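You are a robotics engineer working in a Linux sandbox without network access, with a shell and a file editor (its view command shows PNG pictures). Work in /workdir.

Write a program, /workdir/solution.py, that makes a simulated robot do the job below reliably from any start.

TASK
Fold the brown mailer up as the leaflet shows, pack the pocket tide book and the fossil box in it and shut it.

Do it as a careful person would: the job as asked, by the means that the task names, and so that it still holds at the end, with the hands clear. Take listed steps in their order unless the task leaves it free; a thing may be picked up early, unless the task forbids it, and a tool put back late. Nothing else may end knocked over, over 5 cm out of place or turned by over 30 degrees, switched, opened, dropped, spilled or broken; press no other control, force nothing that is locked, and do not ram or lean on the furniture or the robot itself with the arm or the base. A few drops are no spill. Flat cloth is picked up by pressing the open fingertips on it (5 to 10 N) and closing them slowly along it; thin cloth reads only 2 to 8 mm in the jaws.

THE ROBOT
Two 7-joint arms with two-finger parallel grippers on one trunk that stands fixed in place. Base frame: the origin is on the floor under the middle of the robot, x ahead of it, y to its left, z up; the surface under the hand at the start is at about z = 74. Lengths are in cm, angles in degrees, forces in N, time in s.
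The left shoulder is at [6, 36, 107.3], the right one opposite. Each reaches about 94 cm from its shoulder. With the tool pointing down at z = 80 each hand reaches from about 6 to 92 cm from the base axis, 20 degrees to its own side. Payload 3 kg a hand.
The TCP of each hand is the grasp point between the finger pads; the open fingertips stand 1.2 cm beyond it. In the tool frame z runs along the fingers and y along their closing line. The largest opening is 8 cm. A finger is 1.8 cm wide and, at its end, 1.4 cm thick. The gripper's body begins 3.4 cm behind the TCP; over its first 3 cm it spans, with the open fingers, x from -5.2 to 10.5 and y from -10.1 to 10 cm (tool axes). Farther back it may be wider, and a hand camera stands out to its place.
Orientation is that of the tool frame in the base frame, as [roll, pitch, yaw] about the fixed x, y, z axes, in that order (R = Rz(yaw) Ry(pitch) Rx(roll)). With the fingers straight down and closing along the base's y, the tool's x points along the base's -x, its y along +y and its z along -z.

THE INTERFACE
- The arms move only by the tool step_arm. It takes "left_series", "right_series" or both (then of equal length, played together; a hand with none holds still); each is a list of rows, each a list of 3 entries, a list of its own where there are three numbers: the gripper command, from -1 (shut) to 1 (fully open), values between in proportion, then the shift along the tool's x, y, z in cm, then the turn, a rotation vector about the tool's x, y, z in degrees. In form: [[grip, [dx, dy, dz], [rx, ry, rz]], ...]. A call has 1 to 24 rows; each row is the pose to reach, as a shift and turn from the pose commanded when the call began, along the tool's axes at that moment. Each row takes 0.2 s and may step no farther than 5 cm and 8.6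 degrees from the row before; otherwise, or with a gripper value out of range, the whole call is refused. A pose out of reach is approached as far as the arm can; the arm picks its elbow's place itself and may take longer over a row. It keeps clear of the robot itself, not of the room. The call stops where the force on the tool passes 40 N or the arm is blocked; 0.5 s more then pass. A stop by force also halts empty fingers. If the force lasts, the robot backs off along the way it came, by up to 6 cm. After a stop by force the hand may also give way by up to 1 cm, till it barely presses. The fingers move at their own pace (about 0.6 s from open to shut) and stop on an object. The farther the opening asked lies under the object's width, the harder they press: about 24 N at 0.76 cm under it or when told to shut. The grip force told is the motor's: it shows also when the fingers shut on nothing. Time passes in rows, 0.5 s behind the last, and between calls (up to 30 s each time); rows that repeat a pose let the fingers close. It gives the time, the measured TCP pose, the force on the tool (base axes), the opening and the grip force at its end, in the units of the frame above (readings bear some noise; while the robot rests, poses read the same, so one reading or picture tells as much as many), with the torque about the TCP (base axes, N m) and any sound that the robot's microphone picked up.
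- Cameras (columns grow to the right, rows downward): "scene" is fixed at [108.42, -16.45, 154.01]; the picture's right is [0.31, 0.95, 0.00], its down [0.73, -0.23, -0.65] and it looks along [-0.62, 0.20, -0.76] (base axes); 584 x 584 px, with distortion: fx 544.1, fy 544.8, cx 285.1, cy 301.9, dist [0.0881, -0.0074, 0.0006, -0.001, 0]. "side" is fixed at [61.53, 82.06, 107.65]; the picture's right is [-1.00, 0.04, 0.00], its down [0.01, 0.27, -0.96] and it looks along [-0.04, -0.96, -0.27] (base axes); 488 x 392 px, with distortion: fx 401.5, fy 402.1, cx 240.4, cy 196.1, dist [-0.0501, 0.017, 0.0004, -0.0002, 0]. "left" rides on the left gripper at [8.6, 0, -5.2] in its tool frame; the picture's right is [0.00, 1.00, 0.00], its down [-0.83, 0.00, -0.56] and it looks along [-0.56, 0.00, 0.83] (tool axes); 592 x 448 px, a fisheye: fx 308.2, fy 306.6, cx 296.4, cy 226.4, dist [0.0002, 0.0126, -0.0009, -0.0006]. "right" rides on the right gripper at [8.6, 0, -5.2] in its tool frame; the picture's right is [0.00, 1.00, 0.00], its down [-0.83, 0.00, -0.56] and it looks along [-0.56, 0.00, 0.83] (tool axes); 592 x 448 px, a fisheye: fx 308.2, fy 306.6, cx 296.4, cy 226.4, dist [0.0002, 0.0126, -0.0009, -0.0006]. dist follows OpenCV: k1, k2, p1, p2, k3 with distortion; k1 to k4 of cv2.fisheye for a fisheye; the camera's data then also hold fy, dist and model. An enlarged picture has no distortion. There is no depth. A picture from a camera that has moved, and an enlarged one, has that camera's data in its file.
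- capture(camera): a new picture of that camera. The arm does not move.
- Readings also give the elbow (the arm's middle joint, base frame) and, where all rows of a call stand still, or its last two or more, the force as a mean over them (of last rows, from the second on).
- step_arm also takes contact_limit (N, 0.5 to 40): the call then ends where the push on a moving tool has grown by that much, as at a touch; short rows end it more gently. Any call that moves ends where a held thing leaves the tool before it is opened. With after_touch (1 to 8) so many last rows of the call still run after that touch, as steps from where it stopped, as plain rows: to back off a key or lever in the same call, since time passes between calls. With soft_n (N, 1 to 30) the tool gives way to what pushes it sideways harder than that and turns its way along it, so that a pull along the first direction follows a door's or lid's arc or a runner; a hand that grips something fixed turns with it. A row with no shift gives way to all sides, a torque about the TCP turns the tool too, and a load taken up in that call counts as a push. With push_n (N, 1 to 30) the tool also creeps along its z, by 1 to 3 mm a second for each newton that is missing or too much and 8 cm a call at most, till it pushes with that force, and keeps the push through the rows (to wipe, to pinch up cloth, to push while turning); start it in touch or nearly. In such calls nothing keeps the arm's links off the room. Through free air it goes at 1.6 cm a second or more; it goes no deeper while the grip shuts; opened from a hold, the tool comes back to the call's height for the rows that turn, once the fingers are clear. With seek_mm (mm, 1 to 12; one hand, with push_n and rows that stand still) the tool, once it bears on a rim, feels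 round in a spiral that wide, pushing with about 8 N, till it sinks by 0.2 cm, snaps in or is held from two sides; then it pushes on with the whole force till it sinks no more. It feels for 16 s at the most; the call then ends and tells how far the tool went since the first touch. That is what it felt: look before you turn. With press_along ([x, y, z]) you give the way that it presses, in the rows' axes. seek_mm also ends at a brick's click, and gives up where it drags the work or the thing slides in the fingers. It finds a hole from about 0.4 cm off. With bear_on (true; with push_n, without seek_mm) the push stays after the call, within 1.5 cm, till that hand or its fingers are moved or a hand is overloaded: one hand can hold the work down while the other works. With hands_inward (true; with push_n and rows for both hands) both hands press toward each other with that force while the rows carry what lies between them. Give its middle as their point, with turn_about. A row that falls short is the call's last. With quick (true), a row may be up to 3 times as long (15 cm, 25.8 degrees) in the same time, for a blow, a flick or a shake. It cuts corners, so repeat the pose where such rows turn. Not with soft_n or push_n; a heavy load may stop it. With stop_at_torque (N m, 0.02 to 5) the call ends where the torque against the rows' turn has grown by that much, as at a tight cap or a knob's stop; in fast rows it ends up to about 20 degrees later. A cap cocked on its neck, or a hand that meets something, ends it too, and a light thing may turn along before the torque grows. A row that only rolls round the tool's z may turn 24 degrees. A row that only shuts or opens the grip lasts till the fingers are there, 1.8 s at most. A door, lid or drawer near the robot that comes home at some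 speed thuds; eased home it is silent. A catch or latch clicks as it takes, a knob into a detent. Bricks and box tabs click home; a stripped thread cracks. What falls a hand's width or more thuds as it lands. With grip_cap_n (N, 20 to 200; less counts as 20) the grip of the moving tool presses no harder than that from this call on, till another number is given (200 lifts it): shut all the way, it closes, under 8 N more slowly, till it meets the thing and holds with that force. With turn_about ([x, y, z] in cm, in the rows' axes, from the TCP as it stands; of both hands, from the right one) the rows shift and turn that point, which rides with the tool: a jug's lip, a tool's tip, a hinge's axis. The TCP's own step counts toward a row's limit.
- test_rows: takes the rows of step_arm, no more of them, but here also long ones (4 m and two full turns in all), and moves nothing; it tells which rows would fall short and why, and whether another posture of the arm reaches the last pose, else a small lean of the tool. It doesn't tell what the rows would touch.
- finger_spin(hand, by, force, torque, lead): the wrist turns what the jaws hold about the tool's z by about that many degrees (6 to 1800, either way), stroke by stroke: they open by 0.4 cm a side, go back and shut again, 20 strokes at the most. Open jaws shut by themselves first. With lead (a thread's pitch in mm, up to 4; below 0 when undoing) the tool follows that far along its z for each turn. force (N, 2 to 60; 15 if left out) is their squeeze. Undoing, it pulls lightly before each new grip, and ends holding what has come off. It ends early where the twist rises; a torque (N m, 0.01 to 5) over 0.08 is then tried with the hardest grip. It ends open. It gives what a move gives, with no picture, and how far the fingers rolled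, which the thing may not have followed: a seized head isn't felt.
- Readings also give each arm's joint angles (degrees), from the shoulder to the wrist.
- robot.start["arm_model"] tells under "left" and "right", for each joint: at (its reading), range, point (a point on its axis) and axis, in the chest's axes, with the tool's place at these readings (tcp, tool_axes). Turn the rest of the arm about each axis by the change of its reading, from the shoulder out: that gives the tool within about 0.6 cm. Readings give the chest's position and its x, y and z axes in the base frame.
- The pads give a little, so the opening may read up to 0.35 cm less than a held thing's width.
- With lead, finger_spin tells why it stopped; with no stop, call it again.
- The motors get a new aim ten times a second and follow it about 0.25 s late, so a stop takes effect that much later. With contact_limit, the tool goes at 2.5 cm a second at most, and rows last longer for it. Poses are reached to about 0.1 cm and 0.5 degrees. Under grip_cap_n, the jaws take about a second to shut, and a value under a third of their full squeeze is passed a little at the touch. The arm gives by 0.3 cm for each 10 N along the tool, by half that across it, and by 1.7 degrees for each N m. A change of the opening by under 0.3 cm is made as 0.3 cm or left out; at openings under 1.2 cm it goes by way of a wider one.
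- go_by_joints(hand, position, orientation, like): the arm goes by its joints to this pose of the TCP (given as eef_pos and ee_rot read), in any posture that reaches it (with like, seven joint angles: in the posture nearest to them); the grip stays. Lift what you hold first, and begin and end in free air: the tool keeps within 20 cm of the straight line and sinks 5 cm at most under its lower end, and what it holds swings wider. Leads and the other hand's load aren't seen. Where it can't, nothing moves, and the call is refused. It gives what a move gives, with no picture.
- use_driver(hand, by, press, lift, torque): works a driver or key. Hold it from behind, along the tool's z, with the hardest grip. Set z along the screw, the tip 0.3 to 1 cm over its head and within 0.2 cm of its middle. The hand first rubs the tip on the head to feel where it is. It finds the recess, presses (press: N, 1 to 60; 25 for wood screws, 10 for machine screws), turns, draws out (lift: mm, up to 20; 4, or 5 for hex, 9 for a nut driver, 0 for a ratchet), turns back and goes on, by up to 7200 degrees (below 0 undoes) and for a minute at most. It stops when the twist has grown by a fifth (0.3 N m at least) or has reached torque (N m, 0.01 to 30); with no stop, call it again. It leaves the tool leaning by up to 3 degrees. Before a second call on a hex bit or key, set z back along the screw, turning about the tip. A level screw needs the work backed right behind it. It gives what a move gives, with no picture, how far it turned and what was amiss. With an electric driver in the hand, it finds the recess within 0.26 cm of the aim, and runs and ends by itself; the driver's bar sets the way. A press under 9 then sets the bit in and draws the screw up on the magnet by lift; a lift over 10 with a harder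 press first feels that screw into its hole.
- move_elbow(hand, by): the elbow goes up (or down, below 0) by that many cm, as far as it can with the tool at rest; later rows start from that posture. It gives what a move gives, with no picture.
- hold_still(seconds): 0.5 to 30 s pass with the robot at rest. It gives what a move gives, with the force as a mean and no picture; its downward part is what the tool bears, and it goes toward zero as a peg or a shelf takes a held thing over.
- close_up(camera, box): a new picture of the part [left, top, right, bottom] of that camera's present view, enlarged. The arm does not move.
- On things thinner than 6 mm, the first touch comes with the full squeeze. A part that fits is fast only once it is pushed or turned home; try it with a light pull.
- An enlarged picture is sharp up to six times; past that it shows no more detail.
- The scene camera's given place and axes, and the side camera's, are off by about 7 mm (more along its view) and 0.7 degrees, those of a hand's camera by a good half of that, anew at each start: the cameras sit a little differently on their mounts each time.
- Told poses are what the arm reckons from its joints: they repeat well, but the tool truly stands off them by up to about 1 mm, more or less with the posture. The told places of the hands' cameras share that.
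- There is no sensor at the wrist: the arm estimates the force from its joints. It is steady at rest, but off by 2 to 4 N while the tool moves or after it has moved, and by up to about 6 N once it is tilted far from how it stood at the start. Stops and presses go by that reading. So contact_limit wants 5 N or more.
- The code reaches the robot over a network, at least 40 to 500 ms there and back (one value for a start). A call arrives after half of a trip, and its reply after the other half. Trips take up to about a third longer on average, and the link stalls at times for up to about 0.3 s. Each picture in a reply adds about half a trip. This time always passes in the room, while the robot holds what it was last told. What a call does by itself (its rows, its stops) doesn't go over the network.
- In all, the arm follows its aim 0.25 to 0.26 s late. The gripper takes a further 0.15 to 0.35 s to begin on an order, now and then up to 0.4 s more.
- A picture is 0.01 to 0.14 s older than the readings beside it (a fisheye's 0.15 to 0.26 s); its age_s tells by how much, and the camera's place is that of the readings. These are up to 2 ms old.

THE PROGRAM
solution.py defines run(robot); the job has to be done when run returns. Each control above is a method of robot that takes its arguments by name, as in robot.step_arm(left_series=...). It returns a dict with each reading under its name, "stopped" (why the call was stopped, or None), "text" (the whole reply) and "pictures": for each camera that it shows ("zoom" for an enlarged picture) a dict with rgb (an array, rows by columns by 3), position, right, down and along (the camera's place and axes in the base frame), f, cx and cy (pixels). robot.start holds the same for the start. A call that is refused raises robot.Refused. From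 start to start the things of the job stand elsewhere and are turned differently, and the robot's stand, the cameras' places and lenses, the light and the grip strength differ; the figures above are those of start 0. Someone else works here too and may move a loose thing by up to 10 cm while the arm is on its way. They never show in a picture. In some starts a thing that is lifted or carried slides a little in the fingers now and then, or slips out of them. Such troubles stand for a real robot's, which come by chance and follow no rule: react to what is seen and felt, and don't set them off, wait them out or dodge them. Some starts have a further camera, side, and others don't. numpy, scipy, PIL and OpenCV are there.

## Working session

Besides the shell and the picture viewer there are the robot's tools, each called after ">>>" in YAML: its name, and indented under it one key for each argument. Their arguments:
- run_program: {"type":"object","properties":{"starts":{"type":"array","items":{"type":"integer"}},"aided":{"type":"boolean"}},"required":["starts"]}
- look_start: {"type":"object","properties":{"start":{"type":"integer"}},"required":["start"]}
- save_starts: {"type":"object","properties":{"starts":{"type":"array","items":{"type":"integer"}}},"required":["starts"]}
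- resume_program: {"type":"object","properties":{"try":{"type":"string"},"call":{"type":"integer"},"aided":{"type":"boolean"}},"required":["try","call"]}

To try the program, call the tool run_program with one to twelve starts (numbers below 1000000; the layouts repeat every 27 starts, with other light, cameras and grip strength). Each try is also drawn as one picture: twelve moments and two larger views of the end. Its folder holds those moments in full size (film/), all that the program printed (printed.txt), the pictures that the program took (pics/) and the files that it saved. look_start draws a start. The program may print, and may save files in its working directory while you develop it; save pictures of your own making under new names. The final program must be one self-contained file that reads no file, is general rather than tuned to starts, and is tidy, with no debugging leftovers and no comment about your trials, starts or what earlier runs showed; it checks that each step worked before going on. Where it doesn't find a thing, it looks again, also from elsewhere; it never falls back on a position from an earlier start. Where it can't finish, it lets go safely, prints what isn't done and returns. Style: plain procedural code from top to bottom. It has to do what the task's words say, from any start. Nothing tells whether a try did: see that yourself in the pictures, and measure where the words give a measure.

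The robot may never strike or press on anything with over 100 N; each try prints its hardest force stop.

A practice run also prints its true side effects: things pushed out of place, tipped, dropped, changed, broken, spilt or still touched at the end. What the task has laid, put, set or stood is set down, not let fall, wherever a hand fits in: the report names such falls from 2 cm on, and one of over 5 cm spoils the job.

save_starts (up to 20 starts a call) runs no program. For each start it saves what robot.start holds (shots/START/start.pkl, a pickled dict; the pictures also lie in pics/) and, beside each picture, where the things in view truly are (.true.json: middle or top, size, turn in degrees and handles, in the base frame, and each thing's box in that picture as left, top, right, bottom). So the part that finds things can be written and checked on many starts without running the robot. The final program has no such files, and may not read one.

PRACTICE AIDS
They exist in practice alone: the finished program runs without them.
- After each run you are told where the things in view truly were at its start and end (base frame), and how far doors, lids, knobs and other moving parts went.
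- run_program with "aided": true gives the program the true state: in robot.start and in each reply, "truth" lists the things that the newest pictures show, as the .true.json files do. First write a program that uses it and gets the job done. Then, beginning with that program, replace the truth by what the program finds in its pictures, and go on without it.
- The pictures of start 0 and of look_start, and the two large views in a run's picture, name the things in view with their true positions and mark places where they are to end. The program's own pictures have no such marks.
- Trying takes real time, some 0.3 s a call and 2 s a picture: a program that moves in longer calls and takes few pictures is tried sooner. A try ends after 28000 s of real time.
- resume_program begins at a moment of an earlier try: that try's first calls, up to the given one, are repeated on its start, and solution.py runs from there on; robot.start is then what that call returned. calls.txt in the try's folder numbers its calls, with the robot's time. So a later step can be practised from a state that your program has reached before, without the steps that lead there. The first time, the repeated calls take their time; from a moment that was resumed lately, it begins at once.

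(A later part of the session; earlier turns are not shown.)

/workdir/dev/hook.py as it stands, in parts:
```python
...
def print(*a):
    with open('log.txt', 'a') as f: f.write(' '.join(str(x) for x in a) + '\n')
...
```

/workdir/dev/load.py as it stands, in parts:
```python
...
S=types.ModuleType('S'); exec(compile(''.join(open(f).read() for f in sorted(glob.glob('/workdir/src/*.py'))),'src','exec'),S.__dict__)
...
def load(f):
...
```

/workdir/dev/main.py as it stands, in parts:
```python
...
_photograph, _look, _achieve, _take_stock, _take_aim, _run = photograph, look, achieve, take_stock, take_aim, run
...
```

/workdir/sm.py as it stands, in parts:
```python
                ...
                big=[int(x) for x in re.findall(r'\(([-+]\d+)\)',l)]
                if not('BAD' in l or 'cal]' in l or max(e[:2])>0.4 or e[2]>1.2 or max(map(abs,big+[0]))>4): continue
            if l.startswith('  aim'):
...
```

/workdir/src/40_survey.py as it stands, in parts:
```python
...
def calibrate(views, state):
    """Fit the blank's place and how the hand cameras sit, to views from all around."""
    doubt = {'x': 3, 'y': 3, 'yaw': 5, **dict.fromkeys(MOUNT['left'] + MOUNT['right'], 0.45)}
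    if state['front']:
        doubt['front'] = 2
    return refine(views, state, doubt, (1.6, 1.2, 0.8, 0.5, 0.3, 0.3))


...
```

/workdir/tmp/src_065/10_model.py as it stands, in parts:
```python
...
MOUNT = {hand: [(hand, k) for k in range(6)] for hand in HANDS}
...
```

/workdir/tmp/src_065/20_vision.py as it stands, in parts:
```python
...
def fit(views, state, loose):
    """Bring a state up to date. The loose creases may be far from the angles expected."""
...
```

```bash
cd /workdir && python3 - <<'E'
import sys; sys.path.insert(0,'dev')
from load import *
for run,n,rest in (('066_start2',4,range(5,14)),('066_start1',30,range(3,30))):
    d=load(f'runs/{run}/v{n:03d}_look.pkl'); st={**d['box'],**{k:v for k,v in d['T'].items() if k in S.PANELS}}; f=S.calibrate(d['views'],st)
    M=[k for h in S.HANDS for k in S.MOUNT[h]]
    print(len(d['views']),np.round([d['box'][k] for k in M],2),'\n ',np.round([f[k] for k in M],2),[round(f[k]-d['T'][k],2) for k in('x','y','yaw')])
    E=[]
    for i in rest:
        e=load(f'runs/{run}/v{i:03d}_look.pkl')
        if 'x' not in e['T']: continue
        a=S.fit(e['views'],{**e['box']},[]); b=S.fit(e['views'],{**e['box'],**{k:f[k] for k in M}},[])
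        E.append([[s[k]-e['T'][k] for k in('x','y','yaw')] for s in(a,b)])
    E=np.array(E); print(' rms',np.sqrt((E**2).mean(0)).round(2).tolist(),'max',np.abs(E).max(0).round(2).tolist())
E
```

```text
8 [ 0.06  0.    0.98  0.49  0.53 -0.11 -0.51  0.2  -0.35 -0.   -0.15  0.79] 
  [ 0.22 -0.11  1.06  0.62  0.76 -0.09 -0.72  0.17 -0.63  0.17 -0.34  0.54] [np.float64(0.01), np.float64(-0.16), np.float64(0.22)]
 rms [[0.05, 0.12, 0.19], [0.04, 0.13, 0.23]] max [[0.1, 0.18, 0.24], [0.07, 0.2, 0.39]]
8 [ 0.37 -0.12  0.14 -0.01  0.29 -0.11  0.25  0.13  0.78  0.42 -0.39  0.05] 
  [ 0.02  0.   -0.21 -0.01 -0.11  0.11  0.34 -0.13  0.7   0.75 -0.39  0.2 ] [np.float64(-0.18), np.float64(0.0), np.float64(0.08)]
 rms [[0.23, 0.13, 0.36], [0.26, 0.13, 0.47]] max [[0.4, 0.31, 0.58], [0.4, 0.31, 0.93]]
```

>>> run_program:
  starts: [1,2,3,4]
  aided: true

```text
start 1: the program ran to its end; ended at 1023 s after 474 calls; force stops 0; side effects: none; picture: runs/072_start1/film.png
truly, at the start (base frame, cm): brown mailer middle [63.6, -12.7, 74.1], turned -26.0 degrees; pocket tide book middle [66.8, 25.9, 75.6], turned -135.0 degrees; brown mailer inside top [63.8, -12.3, 74.3], turned -26.0 degrees; fossil box middle [61.9, -37.5, 75.6], turned -15.0 degrees; loan board middle [61.9, -37.5, 74.4], turned -112.0 degrees; brown mailer left front ear middle [50.0, -15.4, 74.1], turned to -0.0 degrees (shut 90.0, open 0.0); brown mailer front wall middle [59.8, -20.4, 74.1], turned to 0.0 degrees (shut 90.0, open 0.0); brown mailer left lid wing middle [62.3, 7.0, 74.1], turned to 0.0 degrees (shut 90.0, open 0.0); brown mailer left back ear middle [57.5, -0.2, 74.1], turned to 0.0 degrees (shut 90.0, open 0.0); brown mailer right front ear middle [69.7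, -25.1, 74.1], turned to -0.0 degrees (shut 90.0, open 0.0); brown mailer lid middle [71.1, 2.6, 74.1], turned to -0.0 degrees (shut 90.0, open 0.0); loan board middle [66.8, 25.9, 74.4], turned 141.0 degrees; brown mailer tuck flap middle [74.7, 9.8, 74.1], turned to -0.0 degrees (shut 90.0, open 0.0); brown mailer left inner wall middle [47.2, -4.6, 74.1], turned to 0.0 degrees (shut 90.0, open 0.0); brown mailer left wall top middle [50.1, -6.0, 74.1], turned to 0.0 degrees (shut 90.0, open 0.0); brown mailer left outer wall middle [53.0, -7.4, 74.1], turned to -0.0 degrees (shut 90.0, open 0.0)
truly, at the end (base frame, cm): brown mailer middle [48.8, 0.1, 74.1], turned -92.0 degrees; pocket tide book middle [48.5, 2.8, 75.1], turned -1.0 degrees; brown mailer inside top [49.2, 0.1, 74.3], turned -92.0 degrees; fossil box middle [48.7, -2.7, 75.1], turned -2.0 degrees; brown mailer left wall top middle [49.1, 8.6, 80.1], turned to 81.1 degrees (shut 90.0, open 0.0); brown mailer right wall top middle [48.5, -8.4, 80.1], turned to 81.7 degrees (shut 90.0, open 0.0); brown mailer right front ear middle [45.4, -8.3, 77.0], turned to 89.5 degrees (shut 90.0, open 0.0); brown mailer left front ear middle [45.9, 8.7, 77.0], turned to 89.5 degrees (shut 90.0, open 0.0); brown mailer left outer wall middle [49.1, 9.0, 77.1], turned to 89.6 degrees (shut 90.0, open 0.0); brown mailer right outer wall middle [48.5, -8.7, 77.1], turned to 89.6 degrees (shut 90.0, open 0.0); brown mailer left lid wing middle [49.1, 7.7, 77.7], turned to 92.5 degrees (shut 90.0, open 0.0); brown mailer right lid wing middle [48.6, -7.5, 77.7], turned to 91.7 degrees (shut 90.0, open 0.0); brown mailer left inner wall middle [49.1, 8.3, 77.3], turned to 98.2 degrees (shut 90.0, open 0.0); brown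 mailer right inner wall middle [48.6, -8.0, 77.2], turned to 97.6 degrees (shut 90.0, open 0.0); brown mailer left back ear middle [52.2, 8.5, 76.9], turned to 89.5 degrees (shut 90.0, open 0.0); brown mailer right back ear middle [51.6, -8.5, 76.9], turned to 89.5 degrees (shut 90.0, open 0.0)
truly, parts that move: brown mailer left front ear turns from 90 (shut) to 0 (open) degrees: -0 at the start, -21.1 to 172 on the way, 89.5 at the end; brown mailer front wall turns from 90 (shut) to 0 (open) degrees: 0 at the start, 0 to 145.6 on the way, 89.4 at the end; brown mailer left lid wing turns from 90 (shut) to 0 (open) degrees: 0 at the start, 0 to 167.9 on the way, 92.5 at the end; brown mailer left back ear turns from 90 (shut) to 0 (open) degrees: 0 at the start, -49.1 to 163.7 on the way, 89.5 at the end; brown mailer right front ear turns from 90 (shut) to 0 (open) degrees: -0 at the start, -21.1 to 172 on the way, 89.5 at the end; brown mailer lid turns from 90 (shut) to 0 (open) degrees: -0 at the start, -1.5 to 91.5 on the way, 91.4 at the end; brown mailer tuck flap turns from 90 (shut) to 0 (open) degrees: -0 at the start, -0.5 to 119.8 on the way, 88.1 at the end; brown mailer left inner wall turns from 90 (shut) to 0 (open) degrees: 0 at the start, 0 to 109.4 on the way, 98.2 at the end

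start 2: the program ran to its end; ended at 983 s after 454 calls; force stops 0; side effects: none; picture: runs/072_start2/film.png
truly, at the start (base frame, cm): brown mailer middle [53.9, 5.7, 74.1], turned -121.0 degrees; pocket tide book middle [60.0, 34.4, 75.6], turned -162.0 degrees; brown mailer inside top [54.2, 5.5, 74.3], turned -121.0 degrees; fossil box middle [58.8, -32.4, 75.6], turned -3.0 degrees; loan board middle [58.8, -32.4, 74.4], turned -100.0 degrees; brown mailer right back ear middle [55.6, -8.0, 74.1], turned to 0.0 degrees (shut 90.0, open 0.0); brown mailer right inner wall middle [44.6, -10.1, 74.1], turned to 0.0 degrees (shut 90.0, open 0.0); brown mailer right lid wing middle [63.6, -11.5, 74.1], turned to 0.0 degrees (shut 90.0, open 0.0); brown mailer right wall top middle [46.2, -7.3, 74.1], turned to 0.0 degrees (shut 90.0, open 0.0); brown mailer right outer wall middle [47.9, -4.4, 74.1], turned to -0.0 degrees (shut 90.0, open 0.0); brown mailer left front ear middle [52.2, 19.5, 74.1], turned to -0.0 degrees (shut 90.0, open 0.0); loan board middle [60.0, 34.4, 74.4], turned 114.0 degrees; brown mailer left inner wall middle [63.2, 21.5, 74.1], turned to 0.0 degrees (shut 90.0, open 0.0); brown mailer left wall top middle [61.6, 18.7, 74.1], turned to 0.0 degrees (shut 90.0, open 0.0); brown mailer left outer wall middle [59.9, 15.9, 74.1], turned to -0.0 degrees (shut 90.0, open 0.0); brown mailer lid middle [68.6, -3.0, 74.1], turned to -0.0 degrees (shut 90.0, open 0.0)
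truly, at the end (base frame, cm): brown mailer middle [48.7, 0.5, 74.1], turned -94.0 degrees; pocket tide book middle [49.2, 3.5, 75.1], turned 176.0 degrees; brown mailer inside top [49.1, 0.5, 74.3], turned -94.0 degrees; fossil box middle [48.1, -2.4, 75.1], turned -4.0 degrees; brown mailer left wall top middle [49.3, 9.0, 80.1], turned to 80.6 degrees (shut 90.0, open 0.0); brown mailer right wall top middle [48.1, -8.0, 80.1], turned to 81.6 degrees (shut 90.0, open 0.0); brown mailer left front ear middle [46.1, 9.3, 77.0], turned to 89.5 degrees (shut 90.0, open 0.0); brown mailer right front ear middle [44.9, -7.7, 77.0], turned to 89.5 degrees (shut 90.0, open 0.0); brown mailer left outer wall middle [49.3, 9.4, 77.1], turned to 89.6 degrees (shut 90.0, open 0.0); brown mailer left lid wing middle [49.3, 8.1, 77.7], turned to 93.4 degrees (shut 90.0, open 0.0); brown mailer right outer wall middle [48.1, -8.3, 77.1], turned to 89.6 degrees (shut 90.0, open 0.0); brown mailer left inner wall middle [49.3, 8.7, 77.3], turned to 98.6 degrees (shut 90.0, open 0.0); brown mailer right lid wing middle [48.2, -7.1, 77.7], turned to 92.4 degrees (shut 90.0, open 0.0); brown mailer right inner wall middle [48.1, -7.6, 77.3], turned to 97.7 degrees (shut 90.0, open 0.0); brown mailer left back ear middle [52.4, 8.8, 76.9], turned to 89.5 degrees (shut 90.0, open 0.0); brown mailer right back ear middle [51.2, -8.2, 76.9], turned to 89.5 degrees (shut 90.0, open 0.0)
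truly, parts that move: brown mailer right back ear turns from 90 (shut) to 0 (open) degrees: 0 at the start, -45.8 to 169.6 on the way, 89.5 at the end; brown mailer right inner wall turns from 90 (shut) to 0 (open) degrees: 0 at the start, 0 to 106.4 on the way, 97.7 at the end; brown mailer right lid wing turns from 90 (shut) to 0 (open) degrees: 0 at the start, 0 to 165.9 on the way, 92.4 at the end; brown mailer right wall top turns from 90 (shut) to 0 (open) degrees: 0 at the start, -0.4 to 98.9 on the way, 81.6 at the end; brown mailer right outer wall turns from 90 (shut) to 0 (open) degrees: -0 at the start, -1.3 to 90.5 on the way, 89.6 at the end; brown mailer left front ear turns from 90 (shut) to 0 (open) degrees: -0 at the start, -24 to 171.6 on the way, 89.5 at the end; brown mailer left inner wall turns from 90 (shut) to 0 (open) degrees: 0 at the start, 0 to 109.8 on the way, 98.6 at the end; brown mailer left wall top turns from 90 (shut) to 0 (open) degrees: 0 at the start, -0.5 to 99.1 on the way, 80.6 at the end

start 3: the program ran to its end; ended at 1227 s after 517 calls; force stops 0; side effects: none; picture: runs/072_start3/film.png
truly, at the start (base frame, cm): brown mailer middle [70.6, 2.2, 74.1], turned 84.0 degrees; pocket tide book middle [72.7, 40.7, 75.6], turned 125.0 degrees; brown mailer inside top [70.2, 2.2, 74.3], turned 84.0 degrees; fossil box middle [70.2, -26.4, 75.6], turned 13.0 degrees; brown mailer left back ear middle [61.0, -7.9, 74.1], turned to 0.0 degrees (shut 90.0, open 0.0); brown mailer right lid wing middle [54.6, 13.8, 74.1], turned to 0.0 degrees (shut 90.0, open 0.0); brown mailer left inner wall middle [68.7, -16.0, 74.1], turned to 0.0 degrees (shut 90.0, open 0.0); brown mailer left wall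 top middle [69.0, -12.8, 74.1], turned to 0.0 degrees (shut 90.0, open 0.0); brown mailer left lid wing middle [52.5, -5.9, 74.1], turned to 0.0 degrees (shut 90.0, open 0.0); brown mailer left outer wall middle [69.4, -9.6, 74.1], turned to -0.0 degrees (shut 90.0, open 0.0); brown mailer right back ear middle [63.3, 14.0, 74.1], turned to 0.0 degrees (shut 90.0, open 0.0); loan board middle [70.2, -26.4, 74.4], turned -84.0 degrees; brown mailer right inner wall middle [72.5, 20.4, 74.1], turned to 0.0 degrees (shut 90.0, open 0.0); brown mailer back wall middle [62.0, 3.1, 74.1], turned to -0.0 degrees (shut 90.0, open 0.0); brown mailer right wall top middle [72.2, 17.2, 74.1], turned to 0.0 degrees (shut 90.0, open 0.0); brown mailer lid middle [53.6, 3.9, 74.1], turned to -0.0 degrees (shut 90.0, open 0.0)
truly, at the end (base frame, cm): brown mailer middle [52.4, 0.6, 74.1], turned -90.0 degrees; pocket tide book middle [52.6, 3.2, 75.1], turned -180.0 degrees; brown mailer inside top [52.8, 0.6, 74.3], turned -90.0 degrees; fossil box middle [52.4, -2.2, 75.1], turned 0.0 degrees; brown mailer left wall top middle [52.4, 9.1, 80.1], turned to 80.6 degrees (shut 90.0, open 0.0); brown mailer right wall top middle [52.5, -7.9, 80.1], turned to 81.0 degrees (shut 90.0, open 0.0); brown mailer left front ear middle [49.2, 9.1, 77.0], turned to 89.5 degrees (shut 90.0, open 0.0); brown mailer right front ear middle [49.3, -7.9, 77.0], turned to 89.5 degrees (shut 90.0, open 0.0); brown mailer left outer wall middle [52.4, 9.5, 77.1], turned to 89.6 degrees (shut 90.0, open 0.0); brown mailer left lid wing middle [52.4, 8.2, 77.7], turned to 92.0 degrees (shut 90.0, open 0.0); brown mailer left inner wall middle [52.4, 8.8, 77.3], turned to 98.6 degrees (shut 90.0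, open 0.0); brown mailer right outer wall middle [52.5, -8.2, 77.1], turned to 89.6 degrees (shut 90.0, open 0.0); brown mailer right lid wing middle [52.6, -7.0, 77.6], turned to 91.5 degrees (shut 90.0, open 0.0); brown mailer right inner wall middle [52.5, -7.5, 77.3], turned to 98.2 degrees (shut 90.0, open 0.0); brown mailer left back ear middle [55.5, 9.2, 76.9], turned to 89.5 degrees (shut 90.0, open 0.0); brown mailer right back ear middle [55.6, -7.9, 76.9], turned to 89.5 degrees (shut 90.0, open 0.0)
truly, parts that move: brown mailer left back ear turns from 90 (shut) to 0 (open) degrees: 0 at the start, -33.1 to 164.5 on the way, 89.5 at the end; brown mailer right lid wing turns from 90 (shut) to 0 (open) degrees: 0 at the start, 0 to 165.2 on the way, 91.5 at the end; brown mailer left inner wall turns from 90 (shut) to 0 (open) degrees: 0 at the start, 0 to 109.3 on the way, 98.6 at the end; brown mailer left wall top turns from 90 (shut) to 0 (open) degrees: 0 at the start, -0.4 to 98.6 on the way, 80.6 at the end; brown mailer left lid wing turns from 90 (shut) to 0 (open) degrees: 0 at the start, 0 to 166.4 on the way, 92 at the end; brown mailer left outer wall turns from 90 (shut) to 0 (open) degrees: -0 at the start, -0.3 to 90.5 on the way, 89.6 at the end; brown mailer right back ear turns from 90 (shut) to 0 (open) degrees: 0 at the start, -33.1 to 171.8 on the way, 89.5 at the end; brown mailer right inner wall turns from 90 (shut) to 0 (open) degrees: 0 at the start, 0 to 108.3 on the way, 98.2 at the end

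start 4: the program ran to its end; ended at 894 s after 451 calls; force stops 0; side effects: none; picture: runs/072_start4/film.png
truly, at the start (base frame, cm): brown mailer middle [48.2, 1.3, 74.1], turned -86.0 degrees; pocket tide book middle [58.4, 36.8, 75.6], turned 102.0 degrees; brown mailer inside top [48.6, 1.3, 74.3], turned -86.0 degrees; fossil box middle [54.7, -29.5, 75.6], turned -62.0 degrees; brown mailer right inner wall middle [49.6, -17.0, 74.1], turned to 0.0 degrees (shut 90.0, open 0.0); loan board middle [54.7, -29.5, 74.4], turned -159.0 degrees; brown mailer right wall top middle [49.4, -13.8, 74.1], turned to 0.0 degrees (shut 90.0, open 0.0); brown mailer right back ear middle [57.5, -9.0, 74.1], turned to 0.0 degrees (shut 90.0, open 0.0); brown mailer right outer wall middle [49.1, -10.5, 74.1], turned to -0.0 degrees (shut 90.0, open 0.0); brown mailer right lid wing middle [66.1, -7.2, 74.1], turned to 0.0 degrees (shut 90.0, open 0.0); brown mailer left inner wall middle [46.8, 19.5, 74.1], turned to 0.0 degrees (shut 90.0, open 0.0); brown mailer right front ear middle [40.6, -10.3, 74.1], turned to -0.0 degrees (shut 90.0, open 0.0); brown mailer left wall top middle [47.0, 16.3, 74.1], turned to 0.0 degrees (shut 90.0, open 0.0); brown mailer left back ear middle [55.8, 12.9, 74.1], turned to 0.0 degrees (shut 90.0, open 0.0); loan board middle [58.4, 36.8, 74.4], turned 18.0 degrees; brown mailer left outer wall middle [47.3, 13.0, 74.1], turned to -0.0 degrees (shut 90.0, open 0.0)
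truly, at the end (base frame, cm): brown mailer middle [46.3, 1.6, 74.1], turned -92.0 degrees; pocket tide book middle [46.6, 4.4, 75.1], turned 178.0 degrees; brown mailer inside top [46.7, 1.6, 74.3], turned -92.0 degrees; fossil box middle [46.5, -1.2, 75.1], turned 179.0 degrees; brown mailer right wall top middle [46.0, -6.9, 80.1], turned to 80.6 degrees (shut 90.0, open 0.0); brown mailer left wall top middle [46.6, 10.2, 80.1], turned to 81.9 degrees (shut 90.0, open 0.0); brown mailer right front ear middle [42.8, -6.7, 77.0], turned to 89.5 degrees (shut 90.0, open 0.0); brown mailer right outer wall middle [46.0, -7.2, 77.1], turned to 89.6 degrees (shut 90.0, open 0.0); brown mailer right lid wing middle [46.1, -6.0, 77.6], turned to 91.1 degrees (shut 90.0, open 0.0); brown mailer right inner wall middle [46.0, -6.5, 77.3], turned to 98.6 degrees (shut 90.0, open 0.0); brown mailer left front ear middle [43.4, 10.3, 77.0], turned to 89.5 degrees (shut 90.0, open 0.0); brown mailer left outer wall middle [46.6, 10.5, 77.1], turned to 89.6 degrees (shut 90.0, open 0.0); brown mailer left lid wing middle [46.7, 9.3, 77.7], turned to 90.8 degrees (shut 90.0, open 0.0); brown mailer left inner wall middle [46.6, 9.8, 77.2], turned to 97.3 degrees (shut 90.0, open 0.0); brown mailer right back ear middle [49.1, -7.0, 76.9], turned to 89.5 degrees (shut 90.0, open 0.0); brown mailer left back ear middle [49.7, 10.0, 76.9], turned to 89.5 degrees (shut 90.0, open 0.0)
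truly, parts that move: brown mailer right inner wall turns from 90 (shut) to 0 (open) degrees: 0 at the start, 0 to 108.5 on the way, 98.6 at the end; brown mailer right wall top turns from 90 (shut) to 0 (open) degrees: 0 at the start, -0.4 to 99 on the way, 80.6 at the end; brown mailer right back ear turns from 90 (shut) to 0 (open) degrees: 0 at the start, -40.7 to 171.6 on the way, 89.5 at the end; brown mailer right outer wall turns from 90 (shut) to 0 (open) degrees: -0 at the start, -2.2 to 90.5 on the way, 89.6 at the end; brown mailer right lid wing turns from 90 (shut) to 0 (open) degrees: 0 at the start, 0 to 166 on the way, 91.1 at the end; brown mailer left inner wall turns from 90 (shut) to 0 (open) degrees: 0 at the start, 0 to 110 on the way, 97.3 at the end; brown mailer right front ear turns from 90 (shut) to 0 (open) degrees: -0 at the start, -27.8 to 171.9 on the way, 89.5 at the end; brown mailer left wall top turns from 90 (shut) to 0 (open) degrees: 0 at the start, -0.4 to 98.8 on the way, 81.9 at the end
```

```bash
cd /workdir && sed -i 's/max(map(abs,big+\[0\]))>4/max(map(abs,big+[0]))>5/' sm.py && python3 sm.py 072 150
```

```text
== runs/072_start1
  [0 t29 cal] (63.6,-12.7,-26) e(-0.22,0.18,-0.2)  q0.96
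> set the front wall upright c131 t=250
  [14 t292 l] (50.6,0.3,-93) e(-0.24,0.07,0.5) f=87(-0) LfE=-9(-6) RfE=-9(-6) q0.89
> set the back wall upright c148 t=294
  [15 t329 l] (50.4,0.3,-92) e(-0.16,0.02,-0.3) b=92(+0) RfE=-9(-6) q0.82
  [16 t330 ll] (50.4,0.3,-92) e(-0.13,0.03,-0.1) LfE=-9(-1) RfE=-9(-6) q0.80
> fold the left back ear in c166 t=337
  [17 t366 ll] (50.4,0.3,-92) e(-0.22,0.05,-0.2) b=74(-1) LbE=89(-1) RfE=-9(-6) q0.90
> fold the left front ear in c179 t=373
  [18 t409 ll] (50.4,0.3,-92) e(-0.28,0.06,-0.2) f=72(+2) LfE=93(-0) RfE=-9(-6) q0.90
> shut the lid c459 t=977
DONE 1022.5
  worst [0.28, 0.22, 1.0] lowest q 0.61 slides 4
== runs/072_start2
  [0 t28 cal] (53.9,5.7,-121) e(0.00,-0.09,0.3)  q0.93
> lock the left side c259 t=572
  !! c265 stopped in row 3 (left hand): the held thing left the tool; the commanded pose is now the measured one
> shut the lid c437 t=936
  !! c444 stopped in row 21 (right hand): the held thing left the tool; the commanded pose is now the measured one
DONE 982.2
  worst [0.24, 0.25, 0.9] lowest q 0.64 slides 2
== runs/072_start3
  [0 t32 cal] (70.6,2.2,84) e(-0.17,0.13,0.2)  q0.98
> set the back wall upright c172 t=377
  [17 t414 l] (52.0,0.2,-91) e(-0.07,0.09,-0.5) b=89(+1) RfE=-11(-4) RbE=-16(-7) q0.78
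  [18 t415 ll] (52.0,0.2,-91) e(-0.03,0.12,-0.4) RfE=-11(-4) RbE=-16(-7) q0.81
> fold the left back ear in c190 t=424
  [19 t453 ll] (52.0,0.2,-91) e(-0.04,0.08,-0.4) b=72(-1) LbE=90(-2) RfE=-11(-4) RbE=-16(-7) q0.85
> fold the left front ear in c203 t=461
  [20 t501 ll] (52.0,0.2,-91) e(-0.07,0.12,-0.5) f=80(+2) LfE=93(-2) RfE=-11(-4) RbE=-16(-7) q0.85
> shut the lid c486 t=1132
  !! c493 stopped in row 16 (right hand): the held thing left the tool; the commanded pose is now the measured one
  !! c494 stopped in row 8 (right hand): the held thing left the tool; the commanded pose is now the measured one
AGAIN > shut the lid c502 t=1181
  [57 t1186 l] (50.6,0.5,-90) e(0.01,0.10,0.5) lid=91(-6) tuck=88(-6) q0.89
DONE 1225.2
  worst [0.18, 0.21, 0.8] lowest q 0.64 slides 6
== runs/072_start4
  [0 t27 cal] (48.2,1.3,-86) e(0.14,0.08,0.3)  q0.99
> fold the right back ear in c178 t=346
  [18 t349 r] (48.4,1.4,-93) e(0.12,0.41,-0.0)  q0.90
> shut the lid c436 t=853
DONE 893.9
  worst [0.15, 0.41, 0.7] lowest q 0.69 slides 2
```

```bash
cd /workdir && cp -r src tmp/src_072 && for s in 1 2 3 4; do sed -n '/> shut the lid/,$p' runs/072_start$s/log.txt | cut -c1-150; done; cat dev/vv.py; ls runs/072_start3/v05*
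```

```text
> shut the lid c459 t=977
  [53 t981 l] (49.9,0.0,-92) e(-0.25,-0.00,0.2)  q0.91
  [54 t1021 lr] (48.8,0.1,-92) e(-0.25,-0.02,0.2)  q0.88
DONE 1022.5
> shut the lid c437 t=936
  [51 t939 l] (49.9,0.5,-94) e(-0.14,-0.16,-0.0)  q0.91
  !! c444 stopped in row 21 (right hand): the held thing left the tool; the commanded pose is now the measured one
  [52 t981 lr] (48.7,0.5,-94) e(-0.17,-0.12,-0.3) Ro=90(+4) q0.82
DONE 982.2
> shut the lid c486 t=1132
  [55 t1136 l] (51.9,0.6,-90) e(-0.04,-0.01,0.1)  q0.91
  !! c493 stopped in row 16 (right hand): the held thing left the tool; the commanded pose is now the measured one
  !! c494 stopped in row 8 (right hand): the held thing left the tool; the commanded pose is now the measured one
  [56 t1180 lr] (50.6,0.5,-90) e(-0.03,0.12,0.3)  q0.78
> shut the lid c502 t=1181
  [57 t1186 l] (50.6,0.5,-90) e(0.01,0.10,0.5) lid=91(-6) tuck=88(-6) q0.89
  [58 t1224 lr] (52.4,0.6,-90) e(-0.06,0.12,0.7)  q0.83
DONE 1225.2
> shut the lid c436 t=853
  [51 t855 l] (48.2,1.7,-93) e(-0.02,-0.07,0.5)  q0.93
  [52 t893 lr] (46.3,1.6,-92) e(-0.03,0.31,-0.2)  q0.89
DONE 893.9
import sys; sys.path.insert(0,'dev')
from load import *
ims=[]
for a in sys.argv[1:]:
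    run,n=a.split(':'); d=load(glob.glob(f'runs/{run}/v{int(n):03d}_*.pkl')[0]); T={**d['box'],**d['T']}
    for v in d['views'][-2:]:
        im=draw(v,[d['box'],T],3); c=project(v,T,S.placed(S.FACES,S.room_frames(T))[0]); m=((c.min(0)+c.max(0))/2*3).astype(int)
        x0=np.clip(m[0]-320,0,im.shape[1]-640); y0=np.clip(m[1]-300,0,im.shape[0]-600); ims.append(im[y0:y0+600,x0:x0+640])
while len(ims)%2: ims.append(ims[0]*0)
cv2.imwrite('tmp/vv.png',np.vstack([np.hstack(ims[i:i+2]) for i in range(0,len(ims),2)]))
runs/072_start3/v050_look.pkl
runs/072_start3/v051_look.pkl
runs/072_start3/v052_look.pkl
runs/072_start3/v053_look.pkl
runs/072_start3/v054_look.pkl
runs/072_start3/v055_look.pkl
runs/072_start3/v056_look.pkl
runs/072_start3/v057_look.pkl
runs/072_start3/v058_look.pkl
```

```bash
cd /workdir && ls src dev && wc -l src/* && cat mk.sh && cat src/10_model* src/20_vision*
```

```text
dev:
cam.py
e1.py
e10.py
e11.py
e12.py
e13.py
e14.py
e15.py
e16.py
e2.py
e3.py
e4.py
e5.py
e6.py
e7.py
e8.py
e9.py
ed.py
ev.py
hook.py
j0.py
j1.py
j2.py
lib0.py
lib1.py
lib2.py
load.py
main.py
pk.py
sB.py
sE.py
sG.py
sc.py
t.py
t1.py
v0.py
v1.py
v2.py
v3.py
v4.py
v5.py
vv.py
x.py

src:
10_model.py
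20_vision.py
30_motion.py
40_survey.py
50_fold.py
60_pack.py
70_run.py
  147 src/10_model.py
  196 src/20_vision.py
  176 src/30_motion.py
  207 src/40_survey.py
  318 src/50_fold.py
  209 src/60_pack.py
   91 src/70_run.py
 1344 total
#!/bin/bash
# ./mk.sh [dev files...] : src/*.py followed by the named dev files
cd /workdir; cat src/*.py "${@/#/dev/}" > solution.py; python3 -m py_compile solution.py
"""Fold the mailer as the leaflet shows, pack the tide book and the fossil box, and shut it.

Lengths are in cm, angles in degrees, forces in N. Motions are laid out in the mailer's own
frame: the origin is on the desk under the middle of its floor, u runs to the right, v toward
the lid and z up. A pose is (position, rotation matrix, finger gap).
"""
from contextlib import suppress

import cv2
import numpy as np
from scipy import ndimage
from scipy.spatial.transform import Rotation

DESK = 74.0
HALF = 0.13  # half the thickness of the card
HANDS = ('left', 'right')
SIGN = {'left': -1, 'right': 1}
OTHER = {'left': 'right', 'right': 'left'}
U, V, Z = np.eye(3)


class Setback(Exception):
    """A step did not go as planned; it may be tried again after a new look."""


def sin(angle):
    return np.sin(np.radians(angle))


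def cos(angle):
    return np.cos(np.radians(angle))


def turn(axis, angle):
    return Rotation.from_rotvec(np.asarray(axis, float) * angle, degrees=True).as_matrix()


def unit(vectors):
    return vectors / np.linalg.norm(vectors, axis=-1, keepdims=True).clip(1e-9)


# ------------------------------------------------------------------ the shape of the mailer

def symmetric(*corners):
    return list(corners) + [(-u, v) for u, v in corners[::-1]]


# name: (parent, a point of the crease, direction away from the crease, outline when flat)
PANELS = {
    'floor': (None, (0, 5.65), (0, -1), symmetric((8.8, -5.65), (8.8, 5.65))),
    'front': ('floor', (0, -5.65), (0, -1), symmetric((8.4, -11.35), (8.4, -5.65))),
    'back': ('floor', (0, 5.65), (0, 1), symmetric((8.4, 5.65), (8.4, 11.5))),
    'lid': ('back', (0, 11.5), (0, 1), symmetric((7.6, 11.5), (7.6, 22.35))),
    'tuck': ('lid', (0, 22.35), (0, 1),
             symmetric((7.1, 22.35), (7.1, 25.35), (6.82, 26.4), (6.05, 27.17), (5, 27.45))),
}
EAR = [(8.4, 5.85), (13.5, 5.85), (13.5, 9.6), (11.1, 11), (8.4, 11)]
for _hand, _s in SIGN.items():
    for _name, _parent, _outline in (
            ('outer', 'floor', [(8.8, -5.72), (14.65, -5.72), (14.65, 5.72), (8.8, 5.72)]),
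            ('top', _hand + ' outer', [(14.65, -5.3), (15.35, -5.3), (15.35, 5.3), (14.65, 5.3)]),
            ('inner', _hand + ' top', [(15.35, -5.3), (21.05, -5), (21.05, 5), (15.35, 5.3)]),
            ('front ear', 'front', [(u, -v) for u, v in EAR]),
            ('back ear', 'back', EAR),
            ('wing', 'lid', [(7.55, 11.7), (8.3, 11.75), (9.2, 12.2), (10.9, 13.7), (12.58, 16.2),
                             (12.58, 19.8), (7.55, 21.55)])):
        PANELS[f'{_hand} {_name}'] = (_parent, (_s * _outline[0][0], 0), (_s, 0),
                                      [(_s * u, v) for u, v in _outline])


def panel_frames(state):
    """Rotations and offsets that take each panel from the flat blank to its folded place.

    The angle of 'floor' is the tilt of the whole mailer about its back crease.
    """
    frames = {None: (np.eye(3), np.zeros(3))}
    for name, (parent, point, out, _) in PANELS.items():
        R, t = frames[parent]
        crease = np.array([*point, HALF])
        fold = turn((out[1], -out[0], 0), state[name])
        frames[name] = R @ fold, t + R @ (crease - fold @ crease)
    return frames


def on_panel(name, state, point):
    R, t = panel_frames(state)[name]
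    return t + R @ np.asarray(point, float)


def panel_sides(outline):
    """Start, end and outward normal of each side of a convex outline."""
    a = np.array([(u, v, HALF) for u, v in outline])
    b = np.roll(a, -1, axis=0)
    out = unit(np.cross(b - a, Z))
    return a, b, out * np.sign(out[0] @ (a[0] - a.mean(0)))


def sample_panels():
    """Points along the panels' edges and over their faces: rows of point, direction, panel."""
    edges, faces = [], []
    for index, (_, _, _, outline) in enumerate(PANELS.values()):
        a, b, out = panel_sides(outline)
        for start, end, normal in zip(a, b, out):
            count = int(np.linalg.norm(end - start) / 0.95)
            edges += [(*start + (end - start) * (k + 0.5) / count, *normal, index)
                      for k in range(count)]
        us, vs = (np.linspace(low + 0.35, high - 0.35, int((high - low) / 1.6) + 1)
                  for low, high in zip(a.min(0)[:2], a.max(0)[:2]))
        faces += [(u, v, HALF, *Z, index) for u in us for v in vs
                  if (np.sum(((u, v, HALF) - a) * out, axis=1) < -0.3).all()]
    return np.array(edges), np.array(faces)


SIDES = [panel_sides(panel[3]) for panel in PANELS.values()]
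EDGES, FACES = sample_panels()


def room_frames(state):
    """The panels' rotations and offsets in the robot's base frame, as two arrays."""
    frames = panel_frames(state)
    R, t = (np.array([frames[name][k] for name in PANELS]) for k in (0, 1))
    yaw = turn(Z, state['yaw'])
    return yaw @ R, t @ yaw.T + (state['x'], state['y'], DESK)


def placed(samples, frames):
    """Points, directions and face normals of samples in the base frame."""
    R, t = (part[samples[:, 6].astype(int)] for part in frames)
    return (np.einsum('nij,nj->ni', R, samples[:, :3]) + t,
            np.einsum('nij,nj->ni', R, samples[:, 3:6]), R[:, :, 2])


def hit_distances(frames, eye, rays):
    """How far each ray from the eye goes till it meets each panel (inf where it misses)."""
    distances = []
    for R, t, (corners, _, out) in zip(*frames, SIDES):
        start, way = (eye - t) @ R, rays @ R
        far = (HALF - start[2]) / (way[:, 2] + 1e-12)
        inside = ((start + far[:, None] * way) @ out.T < np.sum(corners * out, axis=1)).all(1)
        distances.append(np.where(inside & (far > 0), far, np.inf))
    return np.array(distances)


# What is known of the mailer (its place and crease angles) and of how each hand camera sits
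# on its mount (a shift and a turn in the camera's axes).
MOUNT = {hand: [(hand, k) for k in range(6)] for hand in HANDS}
box = dict.fromkeys(['x', 'y', 'yaw', *PANELS, *MOUNT['left'], *MOUNT['right']], 0.0)


# ------------------------------------------------------------------ seeing

def prepare(hand, picture):
    """A hand camera's picture as redness, yellowness and brightness, with the desk's tint fixed."""
    logs = np.log(cv2.GaussianBlur(np.asarray(picture['rgb'], np.float32), (0, 0), 0.8) + 8)
    tones = np.dstack([logs[..., 0] - logs[..., 1], logs[..., 1] - logs[..., 2], logs[..., 1]])
    green = (tones[..., 0] < -0.1) & (tones[..., 1] > 0.08)
    if green.mean() > 0.05:
        tones[..., :2] -= np.median(tones[green][:, :2], axis=0) - (-0.22, 0.2)
    return {'hand': hand, 'tones': tones, 'picture': picture}


def is_card(tones):
    return (tones[..., 0] > 0.04) & (tones[..., 0] < 0.34) & (tones[..., 1] > 0.16)


def is_desk(tones):
    return (tones[..., 0] < -0.08) & (tones[..., 0] > -0.42) & (tones[..., 1] > 0.09)


def largest(mask):
    labels, count = ndimage.label(mask)
    return labels == 1 + np.argmax(np.bincount(labels.ravel(), minlength=2)[1:]) if count else mask


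def camera(view, state):
    """The place of a view's camera and its right, down and forward axes as rows."""
    picture = view['picture']
    axes = np.array([picture[key] for key in ('right', 'down', 'along')], float)
    error = np.array([state[key] for key in MOUNT[view['hand']]])
    return picture['position'] + error[:3] @ axes, turn(error[3:], 1) @ axes


def tones_at(view, state, points):
    """What the view shows at points of the base frame; zero outside the picture."""
    eye, axes = camera(view, state)
    picture = view['picture']
    x, y, z = axes @ (points.reshape(-1, 3) - eye).T
    radius = np.hypot(x, y) + 1e-9
    angle = np.arctan2(radius, z)
    scale = angle * np.polyval([*picture['dist'][::-1], 1], angle ** 2) / radius
    shape = (len(points), -1)
    columns = (picture['cx'] + picture['f'] * scale * x).reshape(shape).astype(np.float32)
    rows = (picture['cy'] + picture['fy'] * scale * y).reshape(shape).astype(np.float32)
    return cv2.remap(view['tones'], columns, rows, cv2.INTER_LINEAR).reshape(points.shape)


def visible_edges(view, state):
    """The edge samples that should show in a view: samples, points, ways across and along."""
    frames = room_frames(state)
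    eye = camera(view, state)[0]
    points, out, normal = placed(EDGES, frames)
    along = np.cross(normal, out)
    rays = unit(points - eye)
    across = unit(np.cross(along, rays))
    facing = np.sum(across * out, axis=1)
    across *= np.sign(facing)[:, None]
    depth = np.linalg.norm(points - eye, axis=1)
    hidden = hit_distances(frames, eye, unit(points - 0.05 * across - eye)).min(0) < depth - 0.5
    beyond = hit_distances(frames, eye, unit(points + 0.3 * across - eye))
    alike = np.abs(np.sum(frames[0][beyond.argmin(0), :, 2] * normal, axis=1)) > cos(25)
    blends = (beyond.min(0) < depth - 0.9) | (alike & (beyond.min(0) < depth + 0.9))
    keep = ~hidden & ~blends & (np.abs(facing) > 0.015)
    glare = 0.0025 * depth  # bright card looks a little wider than it is
    points = points + across * (glare + HALF * np.abs(np.sum(across * normal, axis=1)))[:, None]
    return EDGES[keep], points[keep], across[keep], along[keep]


def find_edges(view, state, reach):
    """For each visible edge sample: how far off the picture's edge lies, and how clear it is."""
    samples, points, across, along = visible_edges(view, state)
    if not len(samples):
        return samples, across, np.zeros(0), np.zeros(0)
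    steps = 0.07 * np.arange(-int(reach / 0.07) - 3, int(reach / 0.07) + 4)
    lines = points[:, None] + steps[:, None] * across[:, None]
    tones = np.mean([tones_at(view, state, lines + shift * along[:, None])
                     for shift in (-0.3, -0.1, 0.1, 0.3)], axis=0)
    inner, outer = tones[:, 1:-5], tones[:, 5:-1]
    drop = inner - outer
    strength = 3 * drop[..., 0].clip(0) + 2 * np.abs(drop[..., 1]) + 1.5 * np.abs(drop[..., 2])
    strength *= is_card(tones[:, :-6]) & (outer[..., 2] > 2.6)
    offsets = steps[3:-3]
    best = (strength * np.exp(-0.5 * (offsets / reach) ** 2)).argmax(1)
    return samples, across, offsets[best], (strength[np.arange(len(best)), best] / 0.5).clip(0, 1)


def refine(views, state, doubt, reaches=(1.0, 0.6, 0.4, 0.3)):
    """Fit the values named in doubt (name: how far off it may be) to the edges in the views."""
    names, sigma = list(doubt), np.array(list(doubt.values()), float)
    state, change = dict(state), np.zeros(len(doubt))
    for reach in reaches:
        trials = [state] + [{**state, name: state[name] + 0.05} for name in names]
        frames = [room_frames(trial) for trial in trials]
        slopes, offsets, weights = [], [], []
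        for view in views:
            samples, across, offset, clear = find_edges(view, state, reach)
            cameras = [camera(view, trial) for trial in trials]
            seen = np.array([(placed(samples, frame)[0] - eye) @ axes.T
                             for frame, (eye, axes) in zip(frames, cameras)])
            slopes.append(np.sum((seen[1:] - seen[0]) * (across @ cameras[0][1].T), 2).T / 0.05)
            offsets.append(offset)
            weights.append(clear ** 2)
        J, offset, weight = (np.concatenate(part) for part in (slopes, offsets, weights))
        step = np.zeros(len(names))
        for scale in (reach, reach / 2, reach / 3, reach / 3):
            w = weight / (1 + ((offset - J @ step) / scale) ** 2) ** 2 / 0.2 ** 2
            step = np.linalg.solve(J.T @ (J * w[:, None]) + np.diag(sigma ** -2),
                                   J.T @ (w * offset) - change / sigma ** 2)
        change += step
        state.update({name: state[name] + amount for name, amount in zip(names, step)})
    return state


def agreement(views, state):
    """How well the views bear out a state: a score to compare by, and the share of edges seen."""
    faces = placed(FACES, room_frames(state))[0]
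    clear = np.concatenate([find_edges(view, state, 0.22)[3] for view in views])
    bare = sum(is_desk(tones_at(view, state, faces)).sum() for view in views)
    return np.sum(clear - 0.3) - 1.5 * bare, np.sum(clear > 0.4) / max(len(clear), 1)


def search(views, state, span, turns):
    """Try places within span of the state's, at these turns, for the most card under the faces."""
    shifts = np.arange(-span, span + 1, 1.5)
    shifts = np.array([(x, y, 0) for x in shifts for y in shifts])
    best, most = state, -np.inf
    for yaw in state['yaw'] + np.asarray(turns, float):
        points = shifts[:, None] + placed(FACES[::2], room_frames({**state, 'yaw': yaw}))[0]
        tones = [tones_at(view, state, points) for view in views]
        score = sum(is_card(part).sum(1) - is_desk(part).sum(1) for part in tones)
        if score.max() > most:
            most, (x, y, _) = score.max(), shifts[score.argmax()]
            best = {**state, 'x': state['x'] + x, 'y': state['y'] + y, 'yaw': yaw}
    return refine(views, best, {'x': 3, 'y': 3, 'yaw': 8}, (2.0, 1.5, 1.0, 0.6))


def crease_score(views, state, name):
    """How well the views bear out the edges and faces that swing with a crease."""
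    frames, swung = room_frames(state), room_frames({**state, name: state[name] + 30})
    score = 0.0
    for view in views:
        samples, _, _, clear = find_edges(view, state, 0.22)
        swings = np.linalg.norm(placed(samples, swung)[0] - placed(samples, frames)[0], axis=1) > 0.6
        score += np.sum(clear[swings] - 0.3)
        score -= 1.5 * is_desk(tones_at(view, state, placed(FACES, frames)[0])).sum()
    return score


def fit(views, state, loose):
    """Bring a state up to date. The loose creases may be far from the angles expected."""
    doubt = {'x': 0.8, 'y': 0.8, 'yaw': 2.5, 'front': 1.5, 'back': 1.5, 'lid': 1.0}
    state = refine(views, state, doubt, (0.7, 0.4))
    for name in loose:
        angles = np.arange(-42 if 'ear' in name or 'wing' in name else 0, 118, 3.0)
        scores = [crease_score(views, {**state, name: angle}, name) for angle in angles]
        state[name] = angles[np.argmax(scores - np.abs(angles - state[name]) / 15)]
        doubt[name] = 5
    return refine(views, state, doubt, (0.5, 0.4, 0.3))


# name: (the hand that packs it, length, width)
GOODS = {'tide book': ('left', 7.6, 5.2), 'fossil box': ('right', 6.6, 4.8)}
GOODS_HEIGHT, BOARD_HEIGHT = 1.7, 0.8


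def has_colour(name, tones):
    if name == 'tide book':
        return (tones[..., 0] < -0.33) & (tones[..., 1] < 0.1) & (tones[..., 1] > -0.14)
    return (tones[..., 0] > 0.45) & (tones[..., 0] - 1.5 * tones[..., 1] > 0.2)


def spot_goods(name, view, near, span, base):
    """Middle, yaw and base height of a thing in a view, within span of near; None if not seen."""
    _, length, width = GOODS[name]
    steps = np.arange(-span, span, 0.1)
    plane = np.stack(np.meshgrid(near[0] + steps, near[1] + steps, [DESK + base + GOODS_HEIGHT],
                                 indexing='ij'), -1)[:, :, 0]
    mask = ndimage.binary_opening(has_colour(name, tones_at(view, box, plane)), iterations=1)
    points = plane[largest(ndimage.binary_closing(mask, iterations=4))][:, :2]
    if len(points) < 300:
        return None
    corners = cv2.boxPoints(cv2.minAreaRect(points.astype(np.float32)))
    sides = sorted([corners[1] - corners[0], corners[2] - corners[1]], key=np.linalg.norm)[::-1]
    if np.abs(np.linalg.norm(sides, axis=1) - (length, width)).max() > 2:
        return None
    axes, middle = unit(np.array(sides, float)), corners.mean(0).astype(float)
    for axis, size in zip(axes, (length, width)):
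        away = axis * np.sign(axis @ (middle - camera(view, box)[0][:2]))
        middle += away * (np.percentile(points @ away, 99.7) - size / 2 - middle @ away)
    ring = [middle + (a * (length / 2 + 1), b * (width / 2 + 1)) @ axes
            for a in (-1, -0.5, 0, 0.5, 1) for b in (-1, -0.5, 0, 0.5, 1) if 1 in (abs(a), abs(b))]
    around = tones_at(view, box, np.array([(x, y, DESK) for x, y in ring]))
    low = np.mean(is_desk(around) | is_card(around)) > 0.75
    return (*middle, np.degrees(np.arctan2(axes[0, 1], axes[0, 0])), 0.0 if low else BOARD_HEIGHT)
```

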